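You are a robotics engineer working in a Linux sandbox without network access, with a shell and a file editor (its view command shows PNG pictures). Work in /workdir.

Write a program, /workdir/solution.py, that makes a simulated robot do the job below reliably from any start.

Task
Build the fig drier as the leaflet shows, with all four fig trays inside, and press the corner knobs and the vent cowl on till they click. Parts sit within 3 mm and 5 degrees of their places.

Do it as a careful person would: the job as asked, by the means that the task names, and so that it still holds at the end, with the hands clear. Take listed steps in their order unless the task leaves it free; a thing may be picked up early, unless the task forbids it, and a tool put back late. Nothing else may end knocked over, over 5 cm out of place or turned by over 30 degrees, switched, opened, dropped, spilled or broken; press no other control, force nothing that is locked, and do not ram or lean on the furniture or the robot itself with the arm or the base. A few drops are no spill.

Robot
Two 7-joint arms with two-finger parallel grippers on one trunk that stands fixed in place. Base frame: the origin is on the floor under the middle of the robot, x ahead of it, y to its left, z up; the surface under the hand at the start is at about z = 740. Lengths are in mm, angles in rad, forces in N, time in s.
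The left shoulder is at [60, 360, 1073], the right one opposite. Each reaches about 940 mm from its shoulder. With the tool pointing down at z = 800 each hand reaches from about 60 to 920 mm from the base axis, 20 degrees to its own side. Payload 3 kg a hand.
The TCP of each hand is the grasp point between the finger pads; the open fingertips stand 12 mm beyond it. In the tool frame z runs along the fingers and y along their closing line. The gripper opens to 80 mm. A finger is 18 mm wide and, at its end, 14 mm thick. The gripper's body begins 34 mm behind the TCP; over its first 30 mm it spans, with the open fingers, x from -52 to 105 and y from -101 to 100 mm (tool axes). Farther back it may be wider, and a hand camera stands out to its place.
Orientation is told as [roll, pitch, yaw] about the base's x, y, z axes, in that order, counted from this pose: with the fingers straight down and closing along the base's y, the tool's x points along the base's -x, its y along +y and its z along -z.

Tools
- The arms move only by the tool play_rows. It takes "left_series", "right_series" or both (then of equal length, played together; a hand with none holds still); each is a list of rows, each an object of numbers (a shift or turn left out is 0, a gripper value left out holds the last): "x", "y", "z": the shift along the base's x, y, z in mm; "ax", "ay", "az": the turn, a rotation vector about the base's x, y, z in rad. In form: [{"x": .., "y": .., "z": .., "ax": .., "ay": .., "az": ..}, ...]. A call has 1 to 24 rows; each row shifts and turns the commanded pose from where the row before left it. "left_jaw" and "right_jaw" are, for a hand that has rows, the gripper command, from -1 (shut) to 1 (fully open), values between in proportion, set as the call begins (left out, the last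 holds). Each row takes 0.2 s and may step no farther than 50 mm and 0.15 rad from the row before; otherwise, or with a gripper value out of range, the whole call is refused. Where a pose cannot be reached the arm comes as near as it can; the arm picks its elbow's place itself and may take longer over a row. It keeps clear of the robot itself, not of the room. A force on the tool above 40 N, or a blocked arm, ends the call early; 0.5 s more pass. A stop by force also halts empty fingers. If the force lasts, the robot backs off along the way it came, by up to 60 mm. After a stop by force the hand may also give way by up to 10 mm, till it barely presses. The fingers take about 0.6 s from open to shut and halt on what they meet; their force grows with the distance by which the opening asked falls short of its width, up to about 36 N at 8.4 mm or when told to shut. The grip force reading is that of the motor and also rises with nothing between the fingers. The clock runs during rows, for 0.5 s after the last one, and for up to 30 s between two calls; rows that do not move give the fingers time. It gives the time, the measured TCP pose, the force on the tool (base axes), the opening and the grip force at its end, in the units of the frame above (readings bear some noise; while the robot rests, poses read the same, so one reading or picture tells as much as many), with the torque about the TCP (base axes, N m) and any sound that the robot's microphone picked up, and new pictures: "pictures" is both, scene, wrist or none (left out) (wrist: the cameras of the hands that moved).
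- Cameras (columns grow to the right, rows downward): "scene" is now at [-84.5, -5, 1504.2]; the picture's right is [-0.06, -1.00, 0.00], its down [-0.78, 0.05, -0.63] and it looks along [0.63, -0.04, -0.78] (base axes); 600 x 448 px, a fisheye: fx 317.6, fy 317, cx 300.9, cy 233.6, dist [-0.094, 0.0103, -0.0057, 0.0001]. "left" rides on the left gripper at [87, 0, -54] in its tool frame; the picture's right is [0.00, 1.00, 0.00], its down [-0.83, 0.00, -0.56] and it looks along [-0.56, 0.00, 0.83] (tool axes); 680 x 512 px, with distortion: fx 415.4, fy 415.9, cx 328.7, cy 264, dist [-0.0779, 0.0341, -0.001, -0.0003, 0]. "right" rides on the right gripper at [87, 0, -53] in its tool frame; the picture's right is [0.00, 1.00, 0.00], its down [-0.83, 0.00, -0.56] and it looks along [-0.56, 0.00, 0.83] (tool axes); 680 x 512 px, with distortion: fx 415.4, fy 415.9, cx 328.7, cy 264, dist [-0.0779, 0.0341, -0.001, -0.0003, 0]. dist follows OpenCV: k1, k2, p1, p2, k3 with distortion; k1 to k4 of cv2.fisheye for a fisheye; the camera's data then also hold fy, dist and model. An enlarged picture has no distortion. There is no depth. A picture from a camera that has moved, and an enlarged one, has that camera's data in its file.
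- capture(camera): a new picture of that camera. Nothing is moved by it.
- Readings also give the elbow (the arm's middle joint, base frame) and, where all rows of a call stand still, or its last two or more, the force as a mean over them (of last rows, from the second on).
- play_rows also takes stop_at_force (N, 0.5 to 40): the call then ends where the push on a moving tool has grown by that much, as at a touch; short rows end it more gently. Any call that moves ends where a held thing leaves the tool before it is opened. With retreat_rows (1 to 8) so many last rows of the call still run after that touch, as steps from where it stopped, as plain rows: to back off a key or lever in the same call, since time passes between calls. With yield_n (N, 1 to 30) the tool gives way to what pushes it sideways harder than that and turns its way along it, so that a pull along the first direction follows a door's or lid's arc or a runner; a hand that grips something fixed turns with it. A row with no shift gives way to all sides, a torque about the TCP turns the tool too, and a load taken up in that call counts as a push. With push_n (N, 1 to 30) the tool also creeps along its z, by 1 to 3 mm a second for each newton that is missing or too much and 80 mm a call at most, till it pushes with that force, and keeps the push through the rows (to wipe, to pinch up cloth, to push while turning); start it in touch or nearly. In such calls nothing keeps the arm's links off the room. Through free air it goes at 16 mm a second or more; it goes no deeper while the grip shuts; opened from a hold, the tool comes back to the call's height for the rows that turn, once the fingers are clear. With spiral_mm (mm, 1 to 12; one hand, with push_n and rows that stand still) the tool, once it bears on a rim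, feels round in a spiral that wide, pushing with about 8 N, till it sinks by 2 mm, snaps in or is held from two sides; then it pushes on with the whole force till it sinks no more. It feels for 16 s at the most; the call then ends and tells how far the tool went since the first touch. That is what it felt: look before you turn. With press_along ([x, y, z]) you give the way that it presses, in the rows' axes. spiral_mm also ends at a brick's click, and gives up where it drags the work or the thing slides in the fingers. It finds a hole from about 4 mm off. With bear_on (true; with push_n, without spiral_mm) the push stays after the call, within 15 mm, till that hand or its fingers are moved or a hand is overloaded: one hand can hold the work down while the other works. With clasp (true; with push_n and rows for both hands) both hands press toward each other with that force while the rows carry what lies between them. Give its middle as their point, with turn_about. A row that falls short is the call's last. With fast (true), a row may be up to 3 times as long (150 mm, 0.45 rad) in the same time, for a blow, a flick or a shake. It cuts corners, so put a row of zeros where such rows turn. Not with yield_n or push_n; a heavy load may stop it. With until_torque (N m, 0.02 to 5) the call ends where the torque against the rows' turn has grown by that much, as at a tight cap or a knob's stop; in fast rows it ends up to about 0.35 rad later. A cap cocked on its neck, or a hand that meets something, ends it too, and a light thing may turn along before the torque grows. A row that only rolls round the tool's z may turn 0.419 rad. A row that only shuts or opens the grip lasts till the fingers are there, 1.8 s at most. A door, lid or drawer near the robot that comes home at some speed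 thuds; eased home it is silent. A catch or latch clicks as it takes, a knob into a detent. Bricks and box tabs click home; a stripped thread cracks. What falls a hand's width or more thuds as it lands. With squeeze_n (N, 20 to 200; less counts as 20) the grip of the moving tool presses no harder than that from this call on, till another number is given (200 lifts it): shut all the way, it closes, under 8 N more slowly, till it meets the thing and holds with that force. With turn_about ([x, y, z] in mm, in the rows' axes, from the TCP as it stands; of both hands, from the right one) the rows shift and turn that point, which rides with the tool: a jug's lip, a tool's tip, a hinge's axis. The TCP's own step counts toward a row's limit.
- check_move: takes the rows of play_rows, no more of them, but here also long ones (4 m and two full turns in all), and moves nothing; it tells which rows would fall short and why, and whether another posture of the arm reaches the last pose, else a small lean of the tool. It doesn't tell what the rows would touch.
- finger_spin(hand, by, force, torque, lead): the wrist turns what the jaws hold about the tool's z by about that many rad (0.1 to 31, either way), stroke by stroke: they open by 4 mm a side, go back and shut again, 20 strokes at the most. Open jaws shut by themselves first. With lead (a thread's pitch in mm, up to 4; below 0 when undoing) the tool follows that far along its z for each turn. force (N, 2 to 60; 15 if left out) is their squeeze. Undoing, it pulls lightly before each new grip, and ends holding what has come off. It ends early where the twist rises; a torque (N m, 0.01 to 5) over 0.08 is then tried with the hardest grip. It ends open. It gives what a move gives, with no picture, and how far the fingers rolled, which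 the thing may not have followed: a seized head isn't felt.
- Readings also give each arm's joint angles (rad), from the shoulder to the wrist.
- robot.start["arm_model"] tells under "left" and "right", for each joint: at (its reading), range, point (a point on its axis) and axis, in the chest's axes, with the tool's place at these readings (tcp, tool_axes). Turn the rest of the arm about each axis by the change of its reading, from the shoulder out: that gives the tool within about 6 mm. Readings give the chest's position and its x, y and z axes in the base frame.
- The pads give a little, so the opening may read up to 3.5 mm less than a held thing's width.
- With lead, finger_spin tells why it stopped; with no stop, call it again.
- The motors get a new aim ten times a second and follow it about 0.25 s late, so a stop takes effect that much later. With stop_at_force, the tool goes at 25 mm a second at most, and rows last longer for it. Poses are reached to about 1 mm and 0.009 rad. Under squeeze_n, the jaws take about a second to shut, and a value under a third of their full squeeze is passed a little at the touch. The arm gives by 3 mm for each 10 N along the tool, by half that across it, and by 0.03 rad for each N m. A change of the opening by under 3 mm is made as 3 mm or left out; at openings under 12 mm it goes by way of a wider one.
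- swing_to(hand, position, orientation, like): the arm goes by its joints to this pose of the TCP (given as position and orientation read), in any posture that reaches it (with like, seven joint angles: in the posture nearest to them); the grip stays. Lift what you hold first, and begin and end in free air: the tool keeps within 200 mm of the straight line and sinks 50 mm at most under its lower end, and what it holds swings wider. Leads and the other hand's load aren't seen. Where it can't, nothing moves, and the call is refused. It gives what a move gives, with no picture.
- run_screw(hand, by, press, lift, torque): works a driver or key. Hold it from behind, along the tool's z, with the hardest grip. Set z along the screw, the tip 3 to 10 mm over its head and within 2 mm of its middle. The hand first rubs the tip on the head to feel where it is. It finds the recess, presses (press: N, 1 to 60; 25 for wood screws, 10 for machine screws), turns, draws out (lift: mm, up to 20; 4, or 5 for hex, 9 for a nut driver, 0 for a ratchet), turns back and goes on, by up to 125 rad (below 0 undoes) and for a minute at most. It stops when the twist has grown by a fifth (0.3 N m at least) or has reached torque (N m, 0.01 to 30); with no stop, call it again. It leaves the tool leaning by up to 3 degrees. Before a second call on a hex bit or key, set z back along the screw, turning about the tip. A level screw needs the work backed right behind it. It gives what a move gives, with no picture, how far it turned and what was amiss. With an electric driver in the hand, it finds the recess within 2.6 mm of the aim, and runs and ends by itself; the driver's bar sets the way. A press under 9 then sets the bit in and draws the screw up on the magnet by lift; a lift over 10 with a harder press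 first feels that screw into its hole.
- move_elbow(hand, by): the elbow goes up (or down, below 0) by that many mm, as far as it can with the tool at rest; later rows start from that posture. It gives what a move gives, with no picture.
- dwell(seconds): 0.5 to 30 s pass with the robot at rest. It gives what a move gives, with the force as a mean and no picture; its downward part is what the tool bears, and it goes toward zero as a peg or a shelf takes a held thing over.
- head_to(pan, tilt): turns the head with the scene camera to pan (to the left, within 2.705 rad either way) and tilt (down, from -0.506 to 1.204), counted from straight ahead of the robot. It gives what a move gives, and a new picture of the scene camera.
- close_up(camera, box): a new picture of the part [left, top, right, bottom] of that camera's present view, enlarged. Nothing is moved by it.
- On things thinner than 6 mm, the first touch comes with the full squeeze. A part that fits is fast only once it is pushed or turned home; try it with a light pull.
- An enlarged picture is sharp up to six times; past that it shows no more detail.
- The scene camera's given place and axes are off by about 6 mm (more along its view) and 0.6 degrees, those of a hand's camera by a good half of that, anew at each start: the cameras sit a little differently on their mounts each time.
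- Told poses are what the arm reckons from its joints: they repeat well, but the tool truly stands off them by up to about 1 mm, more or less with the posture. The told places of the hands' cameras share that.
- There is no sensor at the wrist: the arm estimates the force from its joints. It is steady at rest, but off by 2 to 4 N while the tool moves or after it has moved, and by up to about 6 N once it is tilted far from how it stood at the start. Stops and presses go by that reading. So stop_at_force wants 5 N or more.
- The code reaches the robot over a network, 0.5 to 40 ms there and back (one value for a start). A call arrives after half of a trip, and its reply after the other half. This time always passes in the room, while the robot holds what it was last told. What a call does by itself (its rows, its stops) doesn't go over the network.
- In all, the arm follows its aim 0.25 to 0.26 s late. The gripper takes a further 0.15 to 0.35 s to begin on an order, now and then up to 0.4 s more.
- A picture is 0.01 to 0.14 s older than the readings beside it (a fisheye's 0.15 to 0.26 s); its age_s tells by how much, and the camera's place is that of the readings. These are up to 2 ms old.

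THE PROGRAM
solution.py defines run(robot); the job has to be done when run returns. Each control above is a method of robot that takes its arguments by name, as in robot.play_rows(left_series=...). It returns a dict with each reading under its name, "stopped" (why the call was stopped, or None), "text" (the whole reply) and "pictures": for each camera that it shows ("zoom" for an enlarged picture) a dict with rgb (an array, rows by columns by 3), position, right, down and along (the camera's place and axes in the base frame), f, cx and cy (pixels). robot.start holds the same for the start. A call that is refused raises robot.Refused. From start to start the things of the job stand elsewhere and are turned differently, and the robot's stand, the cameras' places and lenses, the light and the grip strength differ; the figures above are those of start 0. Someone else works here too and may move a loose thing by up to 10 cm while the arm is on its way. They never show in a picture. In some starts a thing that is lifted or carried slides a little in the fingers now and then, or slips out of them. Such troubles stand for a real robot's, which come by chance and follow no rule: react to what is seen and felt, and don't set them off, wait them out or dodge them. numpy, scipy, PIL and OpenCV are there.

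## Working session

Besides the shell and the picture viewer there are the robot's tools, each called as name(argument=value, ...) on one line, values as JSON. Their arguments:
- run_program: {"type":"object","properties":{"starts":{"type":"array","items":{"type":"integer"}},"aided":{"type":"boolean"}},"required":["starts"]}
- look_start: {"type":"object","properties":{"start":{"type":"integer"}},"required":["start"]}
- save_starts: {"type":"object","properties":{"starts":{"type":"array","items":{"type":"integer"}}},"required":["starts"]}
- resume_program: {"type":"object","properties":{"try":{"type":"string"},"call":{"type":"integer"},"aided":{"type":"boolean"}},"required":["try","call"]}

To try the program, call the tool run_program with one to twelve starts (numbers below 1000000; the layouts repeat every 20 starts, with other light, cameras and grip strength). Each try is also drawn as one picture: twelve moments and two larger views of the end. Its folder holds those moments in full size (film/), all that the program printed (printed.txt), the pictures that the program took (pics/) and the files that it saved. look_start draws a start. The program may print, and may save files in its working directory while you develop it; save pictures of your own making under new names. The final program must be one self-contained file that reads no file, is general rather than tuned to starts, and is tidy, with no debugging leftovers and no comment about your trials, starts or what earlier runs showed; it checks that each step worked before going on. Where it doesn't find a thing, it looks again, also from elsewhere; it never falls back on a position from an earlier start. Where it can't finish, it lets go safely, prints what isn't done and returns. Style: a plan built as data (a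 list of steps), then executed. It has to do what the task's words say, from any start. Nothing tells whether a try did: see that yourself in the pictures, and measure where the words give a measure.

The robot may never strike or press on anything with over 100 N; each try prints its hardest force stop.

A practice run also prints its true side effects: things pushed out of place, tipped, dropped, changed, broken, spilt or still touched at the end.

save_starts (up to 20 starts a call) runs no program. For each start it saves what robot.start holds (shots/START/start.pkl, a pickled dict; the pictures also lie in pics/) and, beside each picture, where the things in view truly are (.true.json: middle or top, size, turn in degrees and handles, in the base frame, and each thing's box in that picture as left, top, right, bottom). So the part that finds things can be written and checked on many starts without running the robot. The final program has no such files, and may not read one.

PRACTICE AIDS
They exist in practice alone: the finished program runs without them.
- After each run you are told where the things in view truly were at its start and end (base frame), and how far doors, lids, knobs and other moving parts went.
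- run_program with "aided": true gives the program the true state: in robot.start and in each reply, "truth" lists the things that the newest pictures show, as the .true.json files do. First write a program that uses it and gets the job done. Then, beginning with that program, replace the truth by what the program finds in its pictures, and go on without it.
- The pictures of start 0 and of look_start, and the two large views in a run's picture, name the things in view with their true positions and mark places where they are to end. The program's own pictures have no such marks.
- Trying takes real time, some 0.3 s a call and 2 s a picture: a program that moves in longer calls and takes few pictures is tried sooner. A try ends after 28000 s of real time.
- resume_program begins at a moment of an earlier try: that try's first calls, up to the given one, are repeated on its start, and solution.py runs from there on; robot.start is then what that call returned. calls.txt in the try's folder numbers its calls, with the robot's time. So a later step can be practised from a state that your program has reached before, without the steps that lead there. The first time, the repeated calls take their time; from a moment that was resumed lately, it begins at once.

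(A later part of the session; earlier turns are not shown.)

```bash
cd /workdir && cat src/40* src/50* src/60*
```

```text
# ---------------------------------------------------------------- finding parts by their colours


def ramp(value, low, high):
    return np.clip((value - low) / (high - low), 0, 1).astype(np.float32)


def chroma(image, floor):
    """Red over green, green over blue and the brightness, as logarithms."""
    logs = np.log(image + floor)
    return np.dstack([logs[..., 0] - logs[..., 1], logs[..., 1] - logs[..., 2], logs[..., 1]])


def tones(image):
    """For each pixel, how much it has each of the parts' colours, judged against the table's grey."""
    sample = image[::4, ::4].reshape(-1, 3)
    sample = sample[sample[:, 1] > 0.37 * np.percentile(sample[:, 1], 95)]
    casts, grey = chroma(sample, 6.0)[0, :, :2], np.full(3, 150.0)
    for width in (0.3, 0.15, 0.1):
        near = (np.abs(casts - chroma(grey, 6.0)[0, 0, :2]) < width).all(1)
        if near.sum() > 50:
            grey = np.median(sample[near], 0)
    red, yellow, light = np.moveaxis(chroma(image / grey, 0.08), 2, 0)
    warm = ramp(red + 0.25 * yellow, 0.1, 0.22) * ramp(red, 0.02, 0.1) * ramp(light, -1.8, -1.3)
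    maps = {"red": ramp(red, 0.33, 0.48), "warm": warm, "green": ramp(-red, 0.1, 0.22),
            "wood": warm * ramp(-red, -0.6, -0.45), "brown": ramp(red, 0.12, 0.22) * ramp(-light, 0.05, 0.25),
            "dark": ramp(-light, 0.2, 0.7) * (1 - warm), "light": ramp(light, -0.4, -0.1) * (1 - warm),
            "table": ramp(light, -0.6, -0.3) * ramp(-light, -0.32, -0.18) * (1 - warm)}
    return {**maps, **{"not " + name: 1 - value for name, value in maps.items()}}


def circle(radius, z, count=8):
    return [(radius * math.cos(turn), radius * math.sin(turn), z) for turn in np.arange(count) * 2 * math.pi / count]


def spread_out(z, *points):
    return [(x, y, z) for point in points for x, y in set(both(*point))]


# Colours that a part shows, and where. The first entry holds however the part is turned.
# Round parts have their x toward the camera.
BASE_MARKS = [("dark", circle(36, 18, 6)), ("wood", spread_out(18, (70, 0), (0, 62), (100, 0), (0, 82))),
              ("dark", spread_out(18, (54, 46))), ("wood", spread_out(18, (102, 50), (60, 84), (102, 84))),
              ("not wood", spread_out(18, (56, 25), (25, 48)))]
ROOF_MARKS = [("red", circle(55, 8, 6)), ("red", spread_out(8, (94, 77), (94, 30), (40, 77))),
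              ("not red", circle(15, 24, 6)), ("not red", spread_out(8, (114, 50), (60, 97)))]
TRAY_MARKS = [("red", circle(6, 15, 4)), ("red", spread_out(15, (42, 0), (42, 34))),
              ("not red", spread_out(15, (0, 34), (21, 17), (21, 40))),
              ("red", spread_out(15, (36, 34), (48, 34), (42, 28), (42, 40))),
              ("wood", spread_out(18, (66.5, 0), (66.5, 40), (0, 57), (40, 57)))]
RACK_MARKS = [("not light", circle(12, 100, 4)), ("green", spread_out(144, (25, 0))),
              ("green", spread_out(144, (25, 40), (25, 72))), ("wood", spread_out(163, (80, 0), (80, 40), (80, 74))),
              ("green", [point for z in (40, 80, 120) for point in spread_out(z, (25, 75))]),
              ("not light", spread_out(18, (100, 84), (50, 84), (0, 84)))]
KNOB_MARKS = [("brown", [(0, 0, 10)]), ("brown", [(0, 7, 10), (0, -7, 10), (8, 0, 6), (-3, 0, 17)]),
              ("not warm", [(0, 18, 10), (0, -18, 10), (22, 0, 0), (-20, 0, 20)]),
              ("not warm", [(14, 15, 2), (14, -15, 2), (-14, 15, 18), (-14, -15, 18)]),
              ("table", circle(34, 8))]
COWL_MARKS = [("dark", [(17, y, 15) for y in (-8, -4, 0, 4, 8)]), ("light", circle(12, 30, 6)),
              ("table", [(0, 32, 10), (0, -32, 10), (30, 0, 0), (20, 24, 0), (20, -24, 0), (-32, 0, 26)]),
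              ("not dark", [(17, y, 15) for y in (-34, -28, 28, 34)]), ("not warm", circle(26, 12))]
LEAST_LIKENESS = 0.15


def likeness(views, marks, spots):
    """How well the views show these marks at each spot (x, y, z, yaw); unseen marks count half."""
    score = np.ones(len(spots))
    for tone, points in marks:
        alive = np.flatnonzero(score > 0.1)
        x, y, z = np.array(points, float).T
        cos, sin = np.cos(spots[alive, 3:]), np.sin(spots[alive, 3:])
        places = spots[alive, None, :3] + np.dstack([cos * x - sin * y, sin * x + cos * y, z + 0 * cos])
        total, seen = np.full(places.shape[:2], 0.005), np.full(places.shape[:2], 0.01)
        for view in views:
            pixels = view.pixels(places)
            inside = view.inside(pixels)
            total[inside] += view.tone(tone)[tuple(pixels[inside].round().astype(int).T[::-1])]
            seen += inside
        score[alive] *= (total / seen).mean(1)
    return score * (score > 0.1)


def search(views, kind, low, high, z, cell=3.0):
    """Poses between two corners at which the views show a kind's colours, each with its score."""
    x, y = (grid.ravel() for grid in np.mgrid[low[0]:high[0]:cell, low[1]:high[1]:cell])
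    eye = views[0].pose[:3, 3]
    spots = np.c_[x, y, z + 0 * x, np.arctan2(eye[1] - y, eye[0] - x)]
    spots = spots[likeness(views, kind.marks[:1], spots) > 0.4]
    if not kind.round:
        turns = np.arange(0, math.pi, math.radians(5))
        spots = np.c_[np.repeat(spots[:, :3], len(turns), 0), np.tile(turns, len(spots))]
    score = likeness(views, kind.marks, spots)
    found = []
    while len(found) < 12 and score.max(initial=0) > LEAST_LIKENESS:
        best = spots[score.argmax()]
        offsets = np.c_[spots[:, :3] - best[:3], wrapped(spots[:, 3] - best[3], math.pi)]
        distance = np.linalg.norm(offsets[:, :2], axis=1)
        weight = np.maximum(score - 0.8 * score.max(), 0) * (distance < 15) * (np.abs(offsets[:, 3]) < 0.3)
        found.append((at(*(best + weight @ offsets / weight.sum())), float(score.max())))
        score = score * (distance > kind.spacing)
    return found


# ---------------------------------------------------------------- the parts of the kit


@dataclass(eq=False)
class Kind:
    """How a kind of part looks and how it is held. Grips are hand poses in the part's frame."""
    name: str
    count: int
    shape: Shape
    marks: list = None
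    spacing: float = 150.0
    round: bool = False
    grips: list = field(default_factory=list)
    width: float = 0.0
    opening: float = 80.0
    play: tuple = (3.0, 0.5, 3.0, 0.02, 0.05, 0.01)
    least_agreement: float = 0.25
    least_merit: float = 0.1
    room: float = 10.0
    entry: float = 0.0


def round_grips(height, count=24):
    return [at(z=height, yaw=turn) for turn in np.arange(count) * 2 * math.pi / count]


def rail_grips(offset, height):
    """Across the top rail, toward the camera's end, so that the camera sees down that end."""
    return [at(0, side * offset, height, -side * QUARTER) for side in (1, -1)]


ROUND_PLAY = (1.0, 0.5, 1.0, 0.01, 0.05, 1e-4)
BASES = Kind("drier base", 1, BASE, BASE_MARKS)
RACKS = Kind("rack", 1, RACK, RACK_MARKS, least_agreement=0.1, least_merit=0.04)
ROOFS = Kind("drier roof", 1, ROOF, ROOF_MARKS, grips=round_grips(22.5, 2), width=36, opening=60,
             play=(1.0, 0.5, 2.0, 0.02, 0.05, 0.05), entry=PEG_ABOVE)
TRAYS = Kind("fig tray", 4, TRAY, TRAY_MARKS, 100, width=TRAY_WALL, opening=28, play=(3.0, 0.5, 3.0, 0.05, 0.05, 0.02),
             grips=[at(0, side * (TRAY_DEPTH - TRAY_WALL) / 2, 17, yaw) for side in (1, -1) for yaw in (0, math.pi)])
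KNOBS = Kind("corner knob", 4, KNOB, KNOB_MARKS, 24, True, round_grips(15), 22, 42, ROUND_PLAY,
             least_merit=0.2, room=55, entry=PEG_ABOVE - ROOF_HEIGHT)
COWLS = Kind("vent cowl", 1, COWL, COWL_MARKS, 40, True, round_grips(28), 42, 62, ROUND_PLAY,
             least_merit=0.12, room=45, entry=10.0)
FRAMES = Kind("side frame", 2, FRAME, grips=rail_grips(30, 136), width=16, opening=40, least_agreement=0.2,
              entry=PEG_BELOW)
SCREENS = Kind("fly screen", 2, SCREEN, grips=rail_grips(25, 140), width=8, opening=28, least_agreement=0.2,
               entry=FRAME_HEIGHT)
ON_TABLE = (ROOFS, BASES, RACKS, TRAYS, KNOBS, COWLS)

# Where the parts belong, in the base's frame; its +y is the front.
EAVES = BASE_HEIGHT + FRAME_HEIGHT
FRAME_SEATS = [at(POST_X, 0, BASE_HEIGHT, math.pi), at(-POST_X, 0, BASE_HEIGHT)]
BACK_SEAT, FRONT_SEAT = (at(0, y, BASE_HEIGHT, QUARTER) for y in (-GROOVE_Y, GROOVE_Y))
TRAY_SEATS = [at(z=BASE_HEIGHT + top) for top in RUNNER_TOPS]
ROOF_SEAT = at(z=EAVES)
KNOB_SEATS = [at(x, y, EAVES + ROOF_HEIGHT) for x, y in both(POST_X, POST_Y)]
COWL_SEAT = at(z=EAVES + COLLAR_TOP - COWLS.entry)


@dataclass(eq=False)
class Part:
    """A part with its last known pose; once it is built in, seat is its pose on the base."""
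    kind: Kind
    pose: np.ndarray
    seat: np.ndarray = None

    def points(self):
        return moved(self.pose, self.kind.shape.points[::2])


# ---------------------------------------------------------------- an arm with its hand and camera

HAND_TO_WRIST, WRIST_OFFSET, ARM_LENGTH = 210.0, 88.0, 719.0
ROLL_MIDDLE, ROLL_RANGE = 0.785, 2.8
GIVE = 0.3  # mm that the arm gives along the tool for each newton
MOST_ROWS = 24


class Setback(Exception):
    """Something did not work out; the step may be tried again."""


class Arm:
    def __init__(self, robot, name, side):
        self.robot, self.name, self.side = robot, name, side
        self.shoulder = np.array([60.0, 360.0 * side, 1073.0])
        self.rest = at(330, 620 * side, 1050)
        self.read(robot.start)
        self.lens = View(robot.start["pictures"][name])
        self.mount = inverse(self.pose) @ self.lens.told
        self.mount_error = IDENTITY
        self.load = self.grip = None

    def read(self, reply):
        self.reply = reply
        self.pose = at(*reply[self.name + "_position"])
        self.pose[:3, :3] = Rotation.from_euler("xyz", reply[self.name + "_orientation"]).as_matrix()
        self.opening = reply[self.name + "_width"]
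        self.force = np.array(reply[self.name + "_wrist_force"])

    # What the arm can reach

    def wrist(self, pose):
        flange = moved(pose, (0, 0, HAND_TO_WRIST))
        outward = flange - self.shoulder
        outward -= pose[:3, 2] * (outward @ pose[:3, 2])
        return flange - WRIST_OFFSET * outward / np.linalg.norm(outward)

    def slack(self, pose):
        """How much farther the arm could stretch."""
        return ARM_LENGTH - float(np.linalg.norm(self.wrist(pose) - self.shoulder))

    def easy_yaw(self, pose):
        """The yaw at which the last joint is in the middle of its range."""
        x, y = pose[:2, 3] - self.shoulder[:2]
        return math.atan2(y, x) - self.side * ROLL_MIDDLE

    def roll(self, pose):
        return wrapped(yaw_of(pose) - self.easy_yaw(pose))

    def reaches(self, pose, spare=6.0):
        return self.slack(pose) > spare and abs(self.roll(pose)) < ROLL_RANGE - 0.15

    def within_reach(self, pose):
        for _ in range(3):
            inward = self.shoulder[:2] - pose[:2, 3]
            pose = at(*(max(0.0, 3.0 - self.slack(pose)) * inward / np.linalg.norm(inward))) @ pose
        return pose

    # Moving

    def way(self, start, goal, stride, turn=0.14):
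        """Evenly spaced poses after start up to goal, turning the way that the last joint allows."""
        ends = []
        for pose in (start, goal):
            yaw = self.easy_yaw(pose) + self.roll(pose)
            ends.append(np.r_[step_of(pose @ at(yaw=-yaw)), yaw])
        change = ends[1] - ends[0]
        count = math.ceil(max(np.linalg.norm(change[:3]) / stride, np.linalg.norm(change[3:]) / turn, 1))
        return [self.within_reach(motion(step) @ at(yaw=step[6])) for step in np.linspace(*ends, count + 1)[1:]]

    def play(self, rows, **options):
        """Plays the rows; returns why they were stopped, if they were."""
        for first in range(0, len(rows), MOST_ROWS):
            self.read(self.robot.play_rows(**{self.name + "_series": rows[first:first + MOST_ROWS]}, **options))
            if self.reply["stopped"]:
                return self.reply["stopped"]
        return None

    def move(self, *goals, stride=40.0, **options):
        poses = [self.pose]
        for goal in goals:
            poses += self.way(poses[-1], goal, stride)
        steps = [np.r_[after[:3, 3] - before[:3, 3], step_of(after @ inverse(before))[3:]]
                 for before, after in zip(poses, poses[1:])]
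        return self.play([dict(zip(("x", "y", "z", "ax", "ay", "az"), step.tolist())) for step in steps], **options)

    def go(self, *goals, stride=40.0):
        """A move through free air."""
        stopped = self.move(*goals, stride=stride)
        if stopped:
            raise Setback(f"the {self.name} arm was {stopped}")

    def feel(self, goal, force=7.0, stride=3.0):
        """A slow move that ends at a touch; returns whether it did."""
        return bool(self.move(goal, stride=stride, stop_at_force=force))

    def settle(self, goal):
        for _ in range(4):
            error = step_of(inverse(self.pose) @ goal)
            if np.linalg.norm(error[:3]) < 0.3 and np.linalg.norm(error[3:]) < 0.003:
                return
            self.go(goal, stride=20.0)

    def set_jaws(self, opening):
        self.play([{"x": 0.0}] * 2, **{self.name + "_jaw": opening / 40.0 - 1.0})

    def let_go(self):
        part = self.load
        part.pose, self.load, self.grip = self.pose @ self.grip, None, None
        self.set_jaws(part.kind.opening)
        return part

    def clicked(self):
        return "click" in self.reply["text"].lower()

    # Looking

    def looking_at(self, point, distance, yaw, pitch=0.0):
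        """The hand's pose that has a point before its camera, well below the fingers in the picture."""
        turned = at(yaw=yaw) @ pitched(pitch)
        return at(*(point - moved(turned @ self.mount, distance * np.array([0.0, -0.17, 0.985])))) @ turned

    def look(self, points):
        """An enlarged picture of these points."""
        self.lens.pose = self.pose @ self.mount @ self.mount_error
        reply = self.robot.close_up(camera=self.name, box=self.lens.box_around(points))
        return View(reply["pictures"]["zoom"], self.mount_error)

    def blockers(self):
        """What of its own hides things from the hand's camera."""
        fingers = Shape(meshes=hand_shape(self.opening).boxes[:6])
        return [(fingers, self.pose)] + ([(self.load.kind.shape, self.pose @ self.grip)] if self.load else [])
```

```bash
cd /workdir && cat src/70*
```

```text
# ---------------------------------------------------------------- the table and what is on it

TABLE_Z = 740.0
AREA = np.array([[490.0, -720.0], [960.0, 720.0]])
ON_A_PLANE = np.array([6.0, 6.0, 0.7, 0.002, 0.002, 0.06])


def around(pose, radius, height=0.0):
    return moved(upright(pose), circle(radius, 0.0, 12) + circle(radius, height, 12))


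class Bench:
    """Knows where the parts are, finds them again and moves the hands among them."""

    def __init__(self, robot):
        self.robot = robot
        self.left, self.right = Arm(robot, "left", 1), Arm(robot, "right", -1)
        self.parts = []
        self.table_z = TABLE_Z
        self.head_error = IDENTITY
        self.mistaken = []

    def all_of(self, kind):
        return [part for part in self.parts if part.kind is kind]

    def loose(self, kind):
        return [part for part in self.all_of(kind) if part.seat is None]

    @property
    def base(self):
        return self.all_of(BASES)[0]

    def drier(self):
        return Shape.joined([(BASE, IDENTITY)] + [(part.kind.shape, part.seat)
                                                  for part in self.parts if part.seat is not None])

    def put_base_at(self, pose):
        """Notes the base's pose, taking as its front the opening that faces the left arm."""
        self.base.pose = pose if pose[1, 1] > pose[0, 1] else pose @ at(yaw=math.pi)
        for part in self.parts:
            if part.seat is not None:
                part.pose = self.base.pose @ part.seat

    def standing(self, *but):
        return [part for part in self.parts if part not in (*but, self.left.load, self.right.load)]

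    # Moving about

    def is_clear(self, arm, pose, opening, points, margin=4.0):
        """Whether hand and forearm keep off the points, and off the table, in this pose."""
        hand = hand_shape(round(opening))
        wrist = arm.wrist(pose)
        forearm = (arm.shoulder - wrist) / np.linalg.norm(arm.shoulder - wrist)
        offsets = points - wrist
        off_forearm = np.linalg.norm(offsets - np.clip(offsets @ forearm, 0, 380)[:, None] * forearm, axis=1)
        return (moved(pose, hand.points)[:, 2].min() > self.table_z and off_forearm.min(initial=99) > 62
                and not hand.contains(moved(inverse(pose), points), margin))

    def obstacles(self, *but):
        return np.vstack([part.points() for part in self.standing(*but)])

    def overhead(self, arm, pose):
        """The pose straight above this one from which the hand and its load pass over everything."""
        hang = 25.0
        if arm.load:
            hang = max(hang, pose[2, 3] - moved(pose @ arm.grip, arm.load.kind.shape.points)[:, 2].min())
        top = max([self.table_z + 185] + [part.points()[:, 2].max() for part in self.standing()])
        return raised(pose, max(0.0, top + hang + 25 - pose[2, 3]))

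    def travel(self, arm, goal):
        """Up, across and down to the goal, the other arm having made way."""
        self.park(self.left if arm is self.right else self.right)
        if apart(arm.pose, goal) < 30 and abs(arm.roll(goal) - arm.roll(arm.pose)) < 0.15:
            arm.go(goal)
        else:
            arm.go(self.overhead(arm, arm.pose), self.overhead(arm, goal), goal)

    def park(self, arm):
        if apart(arm.pose, arm.rest) > 20:
            arm.go(self.overhead(arm, arm.pose), arm.rest)

    # The head's camera

    def head_views(self):
        for arm in (self.left, self.right):
            self.park(arm)
        lens = View(self.robot.head_to(pan=0.0, tilt=0.8)["pictures"]["scene"], self.head_error)
        boxes = [lens.box_around(around(at(AREA[:, 0].mean(), y, self.table_z), 250, 60)) for y in (440, 0, -440)]
        return [View(self.robot.close_up(camera="scene", box=box)["pictures"]["zoom"], self.head_error)
                for box in boxes]

    def is_taken(self, kind, pose, others):
        """Whether a part of this kind could not stand there for the others."""
        core = moved(pose, circle(0.2 * kind.spacing, 0.0))
        return any(other.kind.shape.gap(moved(inverse(other.pose), core)) < 0 for other in others)

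    def candidates(self, views, kind, low, high, others, blockers=()):
        """The places at which the views show a part of this kind, the likeliest first."""
        shape, found = FULL_RACK if kind is RACKS else kind.shape, []
        for guess, alike in search(views, kind, low, high, self.table_z):
            if not self.is_taken(kind, guess, others):
                starts = [(0, shift, 0, 0, 0, 0) for shift in (-20, -10, 0, 10, 20)] if kind is RACKS else (None,)
                pose, agreement = fit(views, shape, guess, ON_A_PLANE, blockers, starts=starts)
                if agreement > kind.least_agreement:
                    found.append((upright(pose), alike * agreement))
        return [pose for pose, merit in sorted(found, key=lambda entry: -entry[1]) if merit > kind.least_merit]

    def survey(self, views=None):
        """Finds anew all that lies loose on the table."""
        views = views or self.head_views()
        built = any(part.seat is not None for part in self.parts)
        kinds = [kind for kind in ON_TABLE if not (kind is BASES and built or kind is RACKS and self.all_of(RACKS))]
        self.parts = [part for part in self.parts if part.kind not in kinds or part.seat is not None
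                      or part not in self.standing()]
        for kind in kinds:
            self.enter(kind, self.candidates(views, kind, *AREA, self.standing()))

    def enter(self, kind, poses):
        for pose in poses:
            if len(self.all_of(kind)) < kind.count and not self.is_taken(kind, pose, self.standing()):
                self.parts.append(Part(kind, pose))
                if kind is BASES:
                    self.put_base_at(pose)
                if kind is RACKS:
                    self.parts += [Part(FRAMES, pose @ place) for place in FRAMES_IN_RACK]
                    self.parts += [Part(SCREENS, pose @ place) for place in SCREENS_IN_RACK]

    # The hands' cameras

    def blockers(self, arm, part):
        return arm.blockers() + [(other.kind.shape, other.pose) for other in self.standing(part)
                                 if apart(other.pose, part.pose) < 330 and other.kind is not RACKS]

    def view_of(self, arm, part, radius):
        points = part.kind.shape.points
        return arm.look(around(part.pose, np.linalg.norm(points[:, :2], axis=1).max() + radius, points[:, 2].max()))

    def note(self, part, pose):
        """Notes a part's new pose, turned as like the old one as its symmetry allows."""
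        turn = yaw_of(part.pose) - yaw_of(pose)
        part.pose = pose @ at(yaw=turn if part.kind.round else turn - wrapped(turn, math.pi))
        if part is self.base:
            self.put_base_at(part.pose)

    def sight(self, arm, part, slip=0.0):
        """Measures a loose part at its last place; returns whether it is still there."""
        kind, view = part.kind, self.view_of(arm, part, 15)
        spread = ON_A_PLANE if kind.marks else (6, 6, 1, 0.005, 0.02, 0.02)
        starts = [(x, y, 0, 0, 0, 0) for x in {-slip, 0, slip} for y in {-slip, 0, slip}]
        pose, agreement = fit([view], kind.shape, part.pose, spread, self.blockers(arm, part), starts=starts)
        if agreement > kind.least_agreement:
            self.note(part, pose)
        return agreement > kind.least_agreement

    def visit(self, arm, part, yaw=0.0):
        """Looks for a loose part from high up, where it is seen even if it has been moved."""
        kind, spot = part.kind, part.pose[:2, 3]
        self.travel(arm, self.overhead(arm, at(*part.pose[:3, 3], yaw) @ at(x=-60)))
        if not kind.marks:
            return self.sight(arm, part, 6.0)
        others = [other for other in self.standing(part) if apart(other.pose, part.pose) > kind.spacing / 2]
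        poses = self.candidates([self.view_of(arm, part, 135)], kind, spot - 125, spot + 125, others,
                                self.blockers(arm, part))
        if poses:
            self.note(part, min(poses, key=lambda pose: apart(pose, part.pose)))
        return bool(poses)

    def sight_drier(self, arm):
        """Measures the drier from where the hand is."""
        shape = self.drier()
        view = arm.look(moved(self.base.pose, shape.points))
        pose, agreement = fit([view], shape, self.base.pose, (3, 3, 1, 0.003, 0.003, 0.02), arm.blockers())
        if agreement < 0.2:
            raise Setback("the drier is not where it was")
        self.put_base_at(pose)
        return view

    def sight_load(self, arm):
        """Measures how the part lies in the hand."""
        kind, hand, grip = arm.load.kind, arm.pose, arm.grip
        if abs(arm.opening - kind.width) > 4:
            raise Setback(f"the {kind.name} is not in the fingers")
        view = arm.look(moved(hand @ grip, kind.shape.points))
        sights = [(view, kind.shape, arm.blockers()[:1])]
        step, agreement = adjust(sights, lambda step: [hand @ motion(step) @ grip], kind.play)
        if agreement < kind.least_agreement:
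            raise Setback(f"the {kind.name} lies oddly in the fingers")
        arm.grip = motion(step) @ grip

    def calibrate_hand(self, arm, part):
        """Finds how the hand's camera truly sits, from one part seen from several sides."""
        shape, guess, seen = part.kind.shape, part.pose, []
        for yaw, pitch in ((0, 0), (-1.2, 0), (0, 0.4), (1.57, 0), (2.3, 0.2), (3.0, 0)):
            arm.go(arm.looking_at(guess[:3, 3], 305, -arm.side * yaw, pitch))
            view = arm.look(moved(guess, 1.3 * shape.points))
            pose, _ = fit([view], shape, guess, (10, 10, 3, 0.001, 0.001, 0.03), reaches=(12, 8, 6, 4, 3, 2),
                          starts=[(x, y, 0, 0, 0, 0) for x in (-9, 0, 9) for y in (-9, 0, 9)])
            pose, agreement = fit([view], shape, pose, (5, 5, 5, 0.02, 0.02, 0.02), reaches=(2, *FINE))
            if agreement < part.kind.least_agreement:
                raise Setback(f"the {part.kind.name} was lost from sight")
            seen.append((view.told, inverse(view.pose) @ pose))

        def misfit(unknowns):
            back = inverse(guess @ at(*unknowns[6:]))
            errors = [step_of(back @ told @ motion(unknowns[:6]) @ local) for told, local in seen]
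            return np.r_[(errors / np.array([0.3, 0.3, 0.4, 0.002, 0.002, 0.002])).ravel(),
                         unknowns[:3] / 3, unknowns[3:6] / 0.005]

        result = least_squares(misfit, np.zeros(10), x_scale=[1, 1, 1, 0.01, 0.01, 0.01, 1, 1, 1, 0.01], loss="soft_l1")
        if np.abs(result.fun).max() > 8:
            raise Setback(f"the views of the {part.kind.name} do not agree")
        arm.mount_error = motion(result.x[:6])
        part.pose = guess @ at(*result.x[6:])

    def calibrate_head(self, views, known):
        """Finds how the head's camera truly sits, from parts that the hands have measured."""
        pairs = []
        for part in known:
            spot = part.pose[:2, 3]
            for pose in self.candidates(views, part.kind, spot - 40, spot + 40, [])[:1]:
                turn = yaw_of(part.pose) - yaw_of(pose)
                corners = [(x, y, 10) for x, y in both(70, 60)]
                pairs.append((moved(pose @ at(yaw=turn - wrapped(turn, math.pi)), corners), moved(part.pose, corners)))
        if not pairs:
            raise Setback("the head's camera does not show what the hands saw")
        seen, true = (np.vstack(points) for points in zip(*pairs))
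        view = views[1]
        told = view.told

        def rays(camera, points):
            local = moved(inverse(camera), points)
            return local / np.linalg.norm(local, axis=1, keepdims=True)

        def misfit(step):
            camera = told @ motion(step)
            return np.r_[1000 * (rays(camera, true) - rays(view.pose, seen)).ravel(), step[:3] / 6, step[3:] / 0.01]

        step = least_squares(misfit, np.zeros(6), x_scale=[1, 1, 1, 0.001, 0.001, 0.001]).x
        self.head_error = motion(step)
        return [View(view.picture, self.head_error) for view in views]
```

```bash
cd /workdir && cat src/80*
```

```text
# ---------------------------------------------------------------- the job

TILTS = (0.0, 0.1, -0.1, 0.2, -0.2, 0.3, -0.3, 0.4, -0.4, 0.5, -0.5)
NUDGES = [(0.0, 0.0), (0.0, 0.0), (0.8, 0.0), (-0.8, 0.0), (0.0, 0.8), (0.0, -0.8),
          (0.8, 0.8), (-0.8, -0.8), (0.8, -0.8), (-0.8, 0.8)]
TRAY_START, TRAY_RELEASE = 152.0, 42.0  # the tray's middle before the drier's, as it is lined up and let go
FINGER_BACK = 54.5                      # from the grasp point to the back of a fully open finger


def seatings(kind, seat):
    """The poses in which a part fills its seat."""
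    count = 24 if kind.round else 1 if kind is FRAMES else 2
    return [seat @ at(yaw=turn) for turn in np.arange(count) * 2 * math.pi / count]


def approach(kind):
    """The shifts from its seat at which a part begins and ends its way in while it is held."""
    if kind is TRAYS:
        return at(y=TRAY_START), at(y=TRAY_RELEASE)
    return at(z=kind.entry + 8), IDENTITY


class Builder(Bench):
    def __init__(self, robot):
        super().__init__(robot)
        self.measured = []
        self.known_area = None

    def find(self, kind):
        """The loose parts of a kind; looks for them if none is known."""
        if not self.loose(kind):
            self.survey()
        if not self.loose(kind):
            self.sweep(kind)
        if not self.loose(kind):
            raise Setback(f"no {kind.name} was found")
        return self.loose(kind)

    def sweep(self, kind):
        """Looks over the table with the hands' cameras for what the head's does not show."""
        for arm, y, yaw in ((self.right, -440, 0), (self.right, -200, 0), (self.right, -560, 0.8),
                            (self.left, 0, -0.5), (self.left, 230, 0), (self.left, 480, 0)):
            for x in (700, 500):
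                if len(self.all_of(kind)) == kind.count:
                    return
                self.travel(arm, at(x, y, 1040, yaw))
                view = arm.look(around(at(x + 100, y, self.table_z), 400))
                self.enter(kind, self.candidates([view], kind, *AREA, self.standing(), arm.blockers()))

    # Getting ready

    def calibrate(self, hand, kind):
        arm = getattr(self, hand)
        part = max(self.find(kind), key=lambda part: arm.slack(part.pose))
        if not self.visit(arm, part):
            self.survey()
            raise Setback(f"the {kind.name} is not where it was")
        self.calibrate_hand(arm, part)
        self.measured.append(part)

    def take_stock(self):
        self.table_z = float(np.mean([part.pose[2, 3] for part in self.measured]))
        self.parts = []
        self.survey(self.calibrate_head(self.head_views(), self.measured))
        for kind in ON_TABLE:
            if len(self.all_of(kind)) < kind.count:
                self.sweep(kind)
            if not self.all_of(kind):
                raise Setback(f"no {kind.name} was found")
        points = self.obstacles()
        self.known_area = np.array([points[:, :2].min(0), points[:, :2].max(0)])

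    # Choosing how to take a part

    def pickings(self, arm, part, tilts=(0.0,), obstacles=None):
        """The grips by which the arm can take the part where it lies."""
        points = self.obstacles(part) if obstacles is None else obstacles
        for tilt in tilts:
            for grip in part.kind.grips:
                grip = raised(grip, 6 * abs(tilt)) @ pitched(tilt)
                pose = part.pose @ grip
                if arm.reaches(pose) and self.is_clear(arm, pose, part.kind.opening, points):
                    yield grip

    @staticmethod
    def placings(arm, kind, base, seat, grip, spare=6.0):
        """The poses on the base in which the arm can seat a part that it holds by this grip."""
        return [pose for pose in seatings(kind, seat)
                if (kind is not TRAYS or (pose @ grip)[1, 3] > 0)
                and all(arm.reaches(base @ shift @ pose @ grip, spare) for shift in approach(kind))]

    def best_option(self, kind, seat):
        """The arm, part and grip by which a part goes straight from where it lies to the seat."""
        options = []
        for arm in (self.left,) if kind is TRAYS else (self.right, self.left):
            for part in self.find(kind):
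                for grip in self.pickings(arm, part):
                    pose = part.pose @ grip
                    placings = self.placings(arm, kind, self.base.pose, seat, grip)
                    if placings:
                        slack = min(arm.slack(pose), max(arm.slack(self.base.pose @ end @ grip) for end in placings))
                        cost = 10 * abs(arm.roll(pose) + arm.side * -ROLL_MIDDLE) - min(slack, 40)
                        options.append((cost + 0.02 * apart(part.pose, self.base.pose), arm, part, grip))
        return min(options, key=lambda option: option[0])[1:] if options else None

    # Taking and putting down

    def is_still_there(self, arm, part, grip):
        """Looks at the part from above; returns whether it lies as was thought."""
        before = part.pose
        if not self.visit(arm, part, yaw_of(before @ grip)):
            self.parts.remove(part) if part.kind.marks else None
            self.survey()
            return False
        return apart(before, part.pose) < 12 and abs(wrapped(yaw_of(before) - yaw_of(part.pose))) < 0.15

    def pick(self, arm, part, grip):
        kind, before = part.kind, part.pose
        arm.set_jaws(kind.opening)
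        arm.go(self.overhead(arm, part.pose @ grip), raised(part.pose @ grip, 35))
        if not self.sight(arm, part) or apart(before, part.pose) > 6:
            raise Setback(f"the {kind.name} is not where it was")
        goal = part.pose @ grip
        arm.settle(raised(goal, 22))
        if arm.feel(goal, 8, stride=5) and arm.pose[2, 3] > goal[2, 3] + 2:
            raise Setback(f"the fingers met something beside the {kind.name}")
        arm.settle(goal)
        arm.set_jaws(0)
        if abs(arm.opening - kind.width) > 4:
            arm.set_jaws(kind.opening)
            raise Setback(f"the fingers missed the {kind.name}")
        arm.load, arm.grip = part, inverse(grip)
        arm.go(raised(arm.pose, 30), stride=10)
        self.sight_load(arm)

    def take(self, kind, seat):
        """Picks up a part for this seat; returns the arm that holds it."""
        for arm in (self.left, self.right):
            if arm.load and arm.load.kind is kind:
                return arm
        for _ in range(8):
            option = self.best_option(kind, seat)
            if option is None:
                self.bring_nearer(kind, seat)
            elif self.is_still_there(*option):
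                self.pick(*option)
                return option[0]
        raise Setback(f"no {kind.name} could be taken")

    def put_down(self, arm, spot):
        self.travel(arm, raised(spot, 12) @ inverse(arm.grip))
        self.sight_load(arm)
        goal = spot @ inverse(arm.grip)
        arm.settle(raised(goal, 5))
        arm.feel(raised(goal, -2), 5, stride=1.5)
        part = arm.let_go()
        part.pose = upright(part.pose, spot[2, 3])
        arm.go(raised(arm.pose, 35), stride=15)

    def free_spots(self, part, keep_off=()):
        """Places on the table for a part, the nearest first, that keep clear of the base's coming poses."""
        kind, (low, high) = part.kind, self.known_area
        others = self.standing(part)
        points = self.obstacles(part)
        spots = [at(x, y, self.table_z, yaw) for x in np.arange(low[0], high[0], 15) for y in np.arange(low[1], high[1], 15)
                 for yaw in ((0.0,) if kind.round else (0.0, QUARTER))]
        for spot in sorted(spots, key=lambda spot: apart(spot, part.pose)):
            outline = moved(spot, kind.shape.points[::3])
            if ((outline[:, :2] > low) & (outline[:, :2] < high)).all() \
                    and all(BASE.gap(moved(inverse(pose), outline)) > kind.room + 10 for pose in keep_off) \
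                    and not self.is_taken(kind, spot, others) \
                    and kind.shape.gap(moved(inverse(spot), points)) > (35 if kind.round else 15):
                yield spot

    def shift(self, part, spots):
        """Sets a part down at the first of the spots to which one of the arms can carry it."""
        points = self.obstacles(part)
        holds = [(arm, grip) for tilt in TILTS for arm in (self.right, self.left)
                 for grip in self.pickings(arm, part, (tilt,), points)][:12]
        for spot in spots if holds else ():
            for (arm, grip), pose in itertools.product(holds, seatings(part.kind, spot)):
                if arm.reaches(pose @ grip, 15) and self.is_clear(arm, pose @ grip, part.kind.opening, points) \
                        and abs(arm.roll(pose @ grip) - arm.roll(part.pose @ grip)) < (0.6 if part.kind.round else 9):
                    if self.is_still_there(arm, part, grip):
                        self.pick(arm, part, grip)
                        self.put_down(arm, pose)
                    return True
        return False

    def bring_nearer(self, kind, seat):
        """Moves a part to a place from which an arm can take it to the seat."""
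        def serves(spot):
            stand_in = Part(kind, spot)
            return any(self.placings(arm, kind, self.base.pose, seat, grip) for arm in (self.right, self.left)
                       for grip in self.pickings(arm, stand_in, obstacles=points))

        for part in sorted(self.find(kind), key=lambda part: apart(part.pose, self.base.pose)):
            points = self.obstacles(part)
            if kind.round:
                spots = [self.base.pose @ ROOF_SEAT @ at(x, y, ROOF_HEIGHT) for x, y in ((62, 0), (-62, 0), (0, 54), (0, -54))]
                spots.sort(key=lambda spot: spot[0, 3])
            else:
                spots = self.free_spots(part, [self.base.pose])
            if kind.marks and self.shift(part, filter(serves, spots)):
                return
        raise Setback(f"no {kind.name} can be reached")

    # The base

    def is_workable(self, base, spare):
        """Whether the right arm reaches all that it has to build on a base in this pose."""
        jobs = [(FRAMES, seat) for seat in FRAME_SEATS] + [(SCREENS, BACK_SEAT), (SCREENS, FRONT_SEAT), (ROOFS, ROOF_SEAT)]
        return all(any(self.placings(self.right, kind, base, seat, grip, spare) for grip in kind.grips)
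                   for kind, seat in jobs)

    def track(self, site):
        """The base's poses on its straight way to the site."""
        return [at(*(share * (site - self.base.pose)[:3, 3])) @ self.base.pose for share in np.linspace(0, 1, 9)]

    def in_the_way(self, site, spare):
        backs = [inverse(pose) for pose in self.track(site)]
        found = []
        for part in self.standing(self.base):
            if apart(part.pose, site) < 300 or apart(part.pose, self.base.pose) < 300:
                points = part.points()[::2]
                gaps = [BASE.gap(moved(back, points)) for back in backs]
                if min(gaps) < min(spare, gaps[0] - 1) or gaps[-1] < part.kind.room + spare - 8:
                    found.append(part)
        return found

    def choose_site(self):
        """The handiest place to build at, and the parts that have to make way for it."""
        base, options = self.base.pose, []
        depth = base[0, 3] - self.base.points()[:, 0].min()
        edge = self.known_area[0, 0] + depth
        for x, y in itertools.product(np.arange(edge - 30, 760, 10), base[1, 3] + np.arange(-120, 121, 10)):
            site = at(x, y, base[2, 3], yaw_of(base))
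            beyond = sum(self.right.slack(site @ raised(seat, 30)) < 15 for seat in KNOB_SEATS)
            options.append((apart(site, base) + 5 * max(0.0, edge - x) + 50 * beyond, site))
        best = (math.inf, None, [])
        for cost, site in sorted(options, key=lambda option: option[0]):
            if cost < best[0] and self.is_workable(site, 22):
                hindrances = self.in_the_way(site, 12)
                cost += sum(250 if part.kind in (TRAYS, KNOBS, COWLS) else math.inf for part in hindrances)
                if cost < best[0]:
                    best = (cost, site, hindrances)
        if best[1] is None:
            raise Setback("there is no room to build the drier")
        return best[1:]

    def press_point(self, site):
        """An arm and its pose on the base, in the base's frame, for drawing the base to the site."""
        base, points = self.base.pose, self.obstacles(self.base)
        for tilt, lead, arm in itertools.product(TILTS, (15, 40), (self.right, self.left)):
            for turn in (0, 0.4, -0.4, 0.8, -0.8, math.pi):
                yaw = arm.easy_yaw(base) + arm.side * ROLL_MIDDLE
                pose = at(*base[:3, 3], yaw) @ at(-lead, 0, BASE_HEIGHT + 12.4 + 6 * abs(tilt), turn) @ pitched(tilt)
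                hold = inverse(base) @ pose
                if all(arm.reaches(place @ hold, 15) and self.is_clear(arm, place @ hold, 80, points, 10)
                       for place in self.track(site)):
                    return arm, hold
        raise Setback("the base cannot be reached")

    def draw_base(self, site):
        """Presses the open fingers on the base and slides it to the site."""
        arm, hold = self.press_point(site)
        before = self.base.pose
        arm.set_jaws(80)
        self.travel(arm, raised(before @ hold, 45))
        if not self.sight(arm, self.base) or apart(before, self.base.pose) > 10:
            return
        arm.go(raised(self.base.pose @ hold, 8))
        if not arm.feel(raised(self.base.pose @ hold, -6), 6, stride=2):
            raise Setback("the fingers did not meet the base")
        arm.go(raised(arm.pose, -20 * GIVE), stride=2)
        shift = (site - self.base.pose)[:3, 3] * (1, 1, 0)
        arm.go(at(*shift) @ arm.pose, stride=10)
        arm.go(raised(arm.pose, 40), stride=10)
        self.put_base_at(at(*shift) @ self.base.pose)

    def site_base(self):
        """Draws the base to where both arms reach all of the drier, after clearing the way."""
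        drawn = False
        for _ in range(10):
            if not self.visit(max((self.left, self.right), key=lambda arm: arm.slack(self.base.pose)), self.base):
                self.survey()
                continue
            site, hindrances = self.choose_site()
            near = apart(site, self.base.pose) < (30 if drawn else 5)
            if near and self.is_workable(self.base.pose, 12) and not self.in_the_way(self.base.pose, 4):
                return
            for part in hindrances:
                if not self.shift(part, self.free_spots(part, self.track(site))):
                    raise Setback(f"there is no room for the {part.kind.name}")
            if not hindrances:
                self.draw_base(site)
                drawn = True
        raise Setback("the base is not within reach")

    # Building

    def line_up(self, arm, seat):
        """Brings the held part before its seat and measures both; returns the part's pose on the base."""
        kind = arm.load.kind
        placings = self.placings(arm, kind, self.base.pose, seat, inverse(arm.grip), 2)
        if not placings:
            raise Setback(f"the {kind.name} cannot be brought to its place")
        pose = min(placings, key=lambda pose: abs(arm.roll(self.base.pose @ pose @ inverse(arm.grip)) - arm.side * ROLL_MIDDLE))
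        start = approach(kind)[0] @ pose
        for height in (30, 0) if apart(arm.pose @ arm.grip, self.base.pose @ start) > 10 else (0,):
            self.travel(arm, raised(self.base.pose @ start, height) @ inverse(arm.grip))
            self.sight_load(arm)
            self.sight_drier(arm)
        return pose

    def offset(self, arm, pose):
        """Where the held part is from a pose on the base, along the base's axes."""
        return (inverse(self.base.pose) @ arm.pose @ arm.grip)[:3, 3] - pose[:3, 3]

    def lower_in(self, arm, seat, engaged):
        """Lowers the held part until it is in by so many mm; returns the hand's pose with it seated."""
        kind = arm.load.kind
        for nudge in NUDGES:
            pose = self.line_up(arm, seat)
            goal = self.base.pose @ at(*nudge) @ pose @ inverse(arm.grip)
            arm.go(raised(goal, kind.entry + 4))
            arm.settle(raised(goal, kind.entry + 2))
            arm.feel(raised(goal, kind.entry - engaged - 1), 6, stride=1.5)
            if self.offset(arm, pose)[2] < kind.entry - engaged + 1:
                return goal
            arm.go(raised(arm.pose, 8), stride=8)
        raise Setback(f"the {kind.name} does not go in")

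    def release(self, arm, seat):
        part = arm.let_go()
        arm.go(raised(arm.pose, 30), stride=10)
        return part

    def confirm(self, arm, part, seat):
        """Looks whether a part sits in its seat, and notes it as built in."""
        shape = self.drier()
        self.travel(arm, self.overhead(arm, arm.looking_at(moved(self.base.pose @ seat, (0, 0, 10)), 300, yaw_of(arm.pose))))
        part.seat = seat
        view = self.sight_drier(arm)
        guess = self.base.pose @ seat
        pose, agreement = fit([view], part.kind.shape, guess, (2, 2, 2, 0.02, 0.02, 0.02),
                              arm.blockers() + [(shape, self.base.pose)])
        error = step_of(inverse(guess) @ pose)
        return error, agreement

    def stand_in(self, kind, seat):
        """Lowers a side frame, a screen or the roof into its seat."""
        arm = self.take(kind, seat)
        goal = self.lower_in(arm, seat, 6)
        rest = 3.5 if kind is SCREENS else -1.0
        for _ in range(4):
            arm.feel(raised(goal, rest), 10, stride=4)
            if arm.pose[2, 3] < goal[2, 3] + max(rest, 0) + 1.2:
                break
        else:
            arm.go(raised(goal, kind.entry + 8), stride=10)
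            raise Setback(f"the {kind.name} jams")
        self.confirm(arm, self.release(arm, seat), seat)

    def slide_in(self, seat):
        """Slides a tray in on its runners as far as the hand goes, then pushes it to the middle."""
        arm = self.take(TRAYS, seat)
        pose = self.line_up(arm, raised(seat, 4))
        arm.settle(self.base.pose @ at(y=TRAY_START - 6) @ pose @ inverse(arm.grip))
        goal = self.base.pose @ at(y=TRAY_RELEASE) @ pose @ inverse(arm.grip)
        if arm.feel(goal, 7, stride=5) and apart(arm.pose, goal) > 4:
            arm.go(self.base.pose @ at(y=TRAY_START) @ pose @ inverse(arm.grip), stride=10)
            raise Setback("the tray catches on the frames")
        arm.feel(raised(goal, -4), 5, stride=1.5)
        part = arm.let_go()
        hand = inverse(self.base.pose) @ arm.pose
        arm.go(raised(arm.pose, 18), stride=9)
        self.push_tray(arm, part, seat, yaw_of(hand))

    def push_tray(self, arm, part, seat, yaw):
        def behind(distance, height=0.0):
            return self.base.pose @ at(0, distance + TRAY_DEPTH / 2 + FINGER_BACK, seat[2, 3] + 18 + height, yaw)

        arm.go(behind(TRAY_RELEASE + 8, 18), stride=20)
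        arm.set_jaws(80)
        arm.go(behind(TRAY_RELEASE + 8), stride=10)
        aim = 5.0
        for _ in range(4):
            arm.feel(behind(aim), 8, stride=4)
            reached = (inverse(self.base.pose) @ arm.pose)[1, 3] - TRAY_DEPTH / 2 - FINGER_BACK
            arm.go(behind(aim + 4), behind(aim + 4, 70), stride=15)
            shape = self.drier()
            view = self.sight_drier(arm)
            guess = self.base.pose @ at(y=max(reached, 0)) @ seat
            pose, agreement = fit([view], TRAY, guess, (1.5, 4, 0.5, 0.003, 0.003, 0.02),
                                  arm.blockers() + [(shape, self.base.pose)])
            out = (inverse(self.base.pose) @ pose)[1, 3]
            if agreement < TRAYS.least_agreement:
                raise Setback("the tray is not on its runners")
            if out < 0.8:
                part.seat, part.pose = seat, pose
                arm.go(behind(60, 70))
                return
            arm.go(behind(aim + 4), stride=15)
            aim = reached - out - 0.5
        raise Setback("the tray does not go in")

    def press_on(self, kind, seat):
        """Presses a knob or the cowl home until it clicks."""
        arm = self.take(kind, seat)
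        goal = self.lower_in(arm, seat, 3)
        clicked = arm.clicked()
        for force in (10, 20, 30):
            if not clicked:
                arm.move(raised(arm.pose, -force * GIVE - max(0, arm.pose[2, 3] - goal[2, 3])), stride=2, stop_at_force=30)
                clicked = arm.clicked()
        arm.go(raised(arm.pose, max(0.0, arm.force[2]) * GIVE))
        self.confirm(arm, self.release(arm, seat), seat)

    def finish(self):
        for arm in (self.left, self.right):
            self.park(arm)
```

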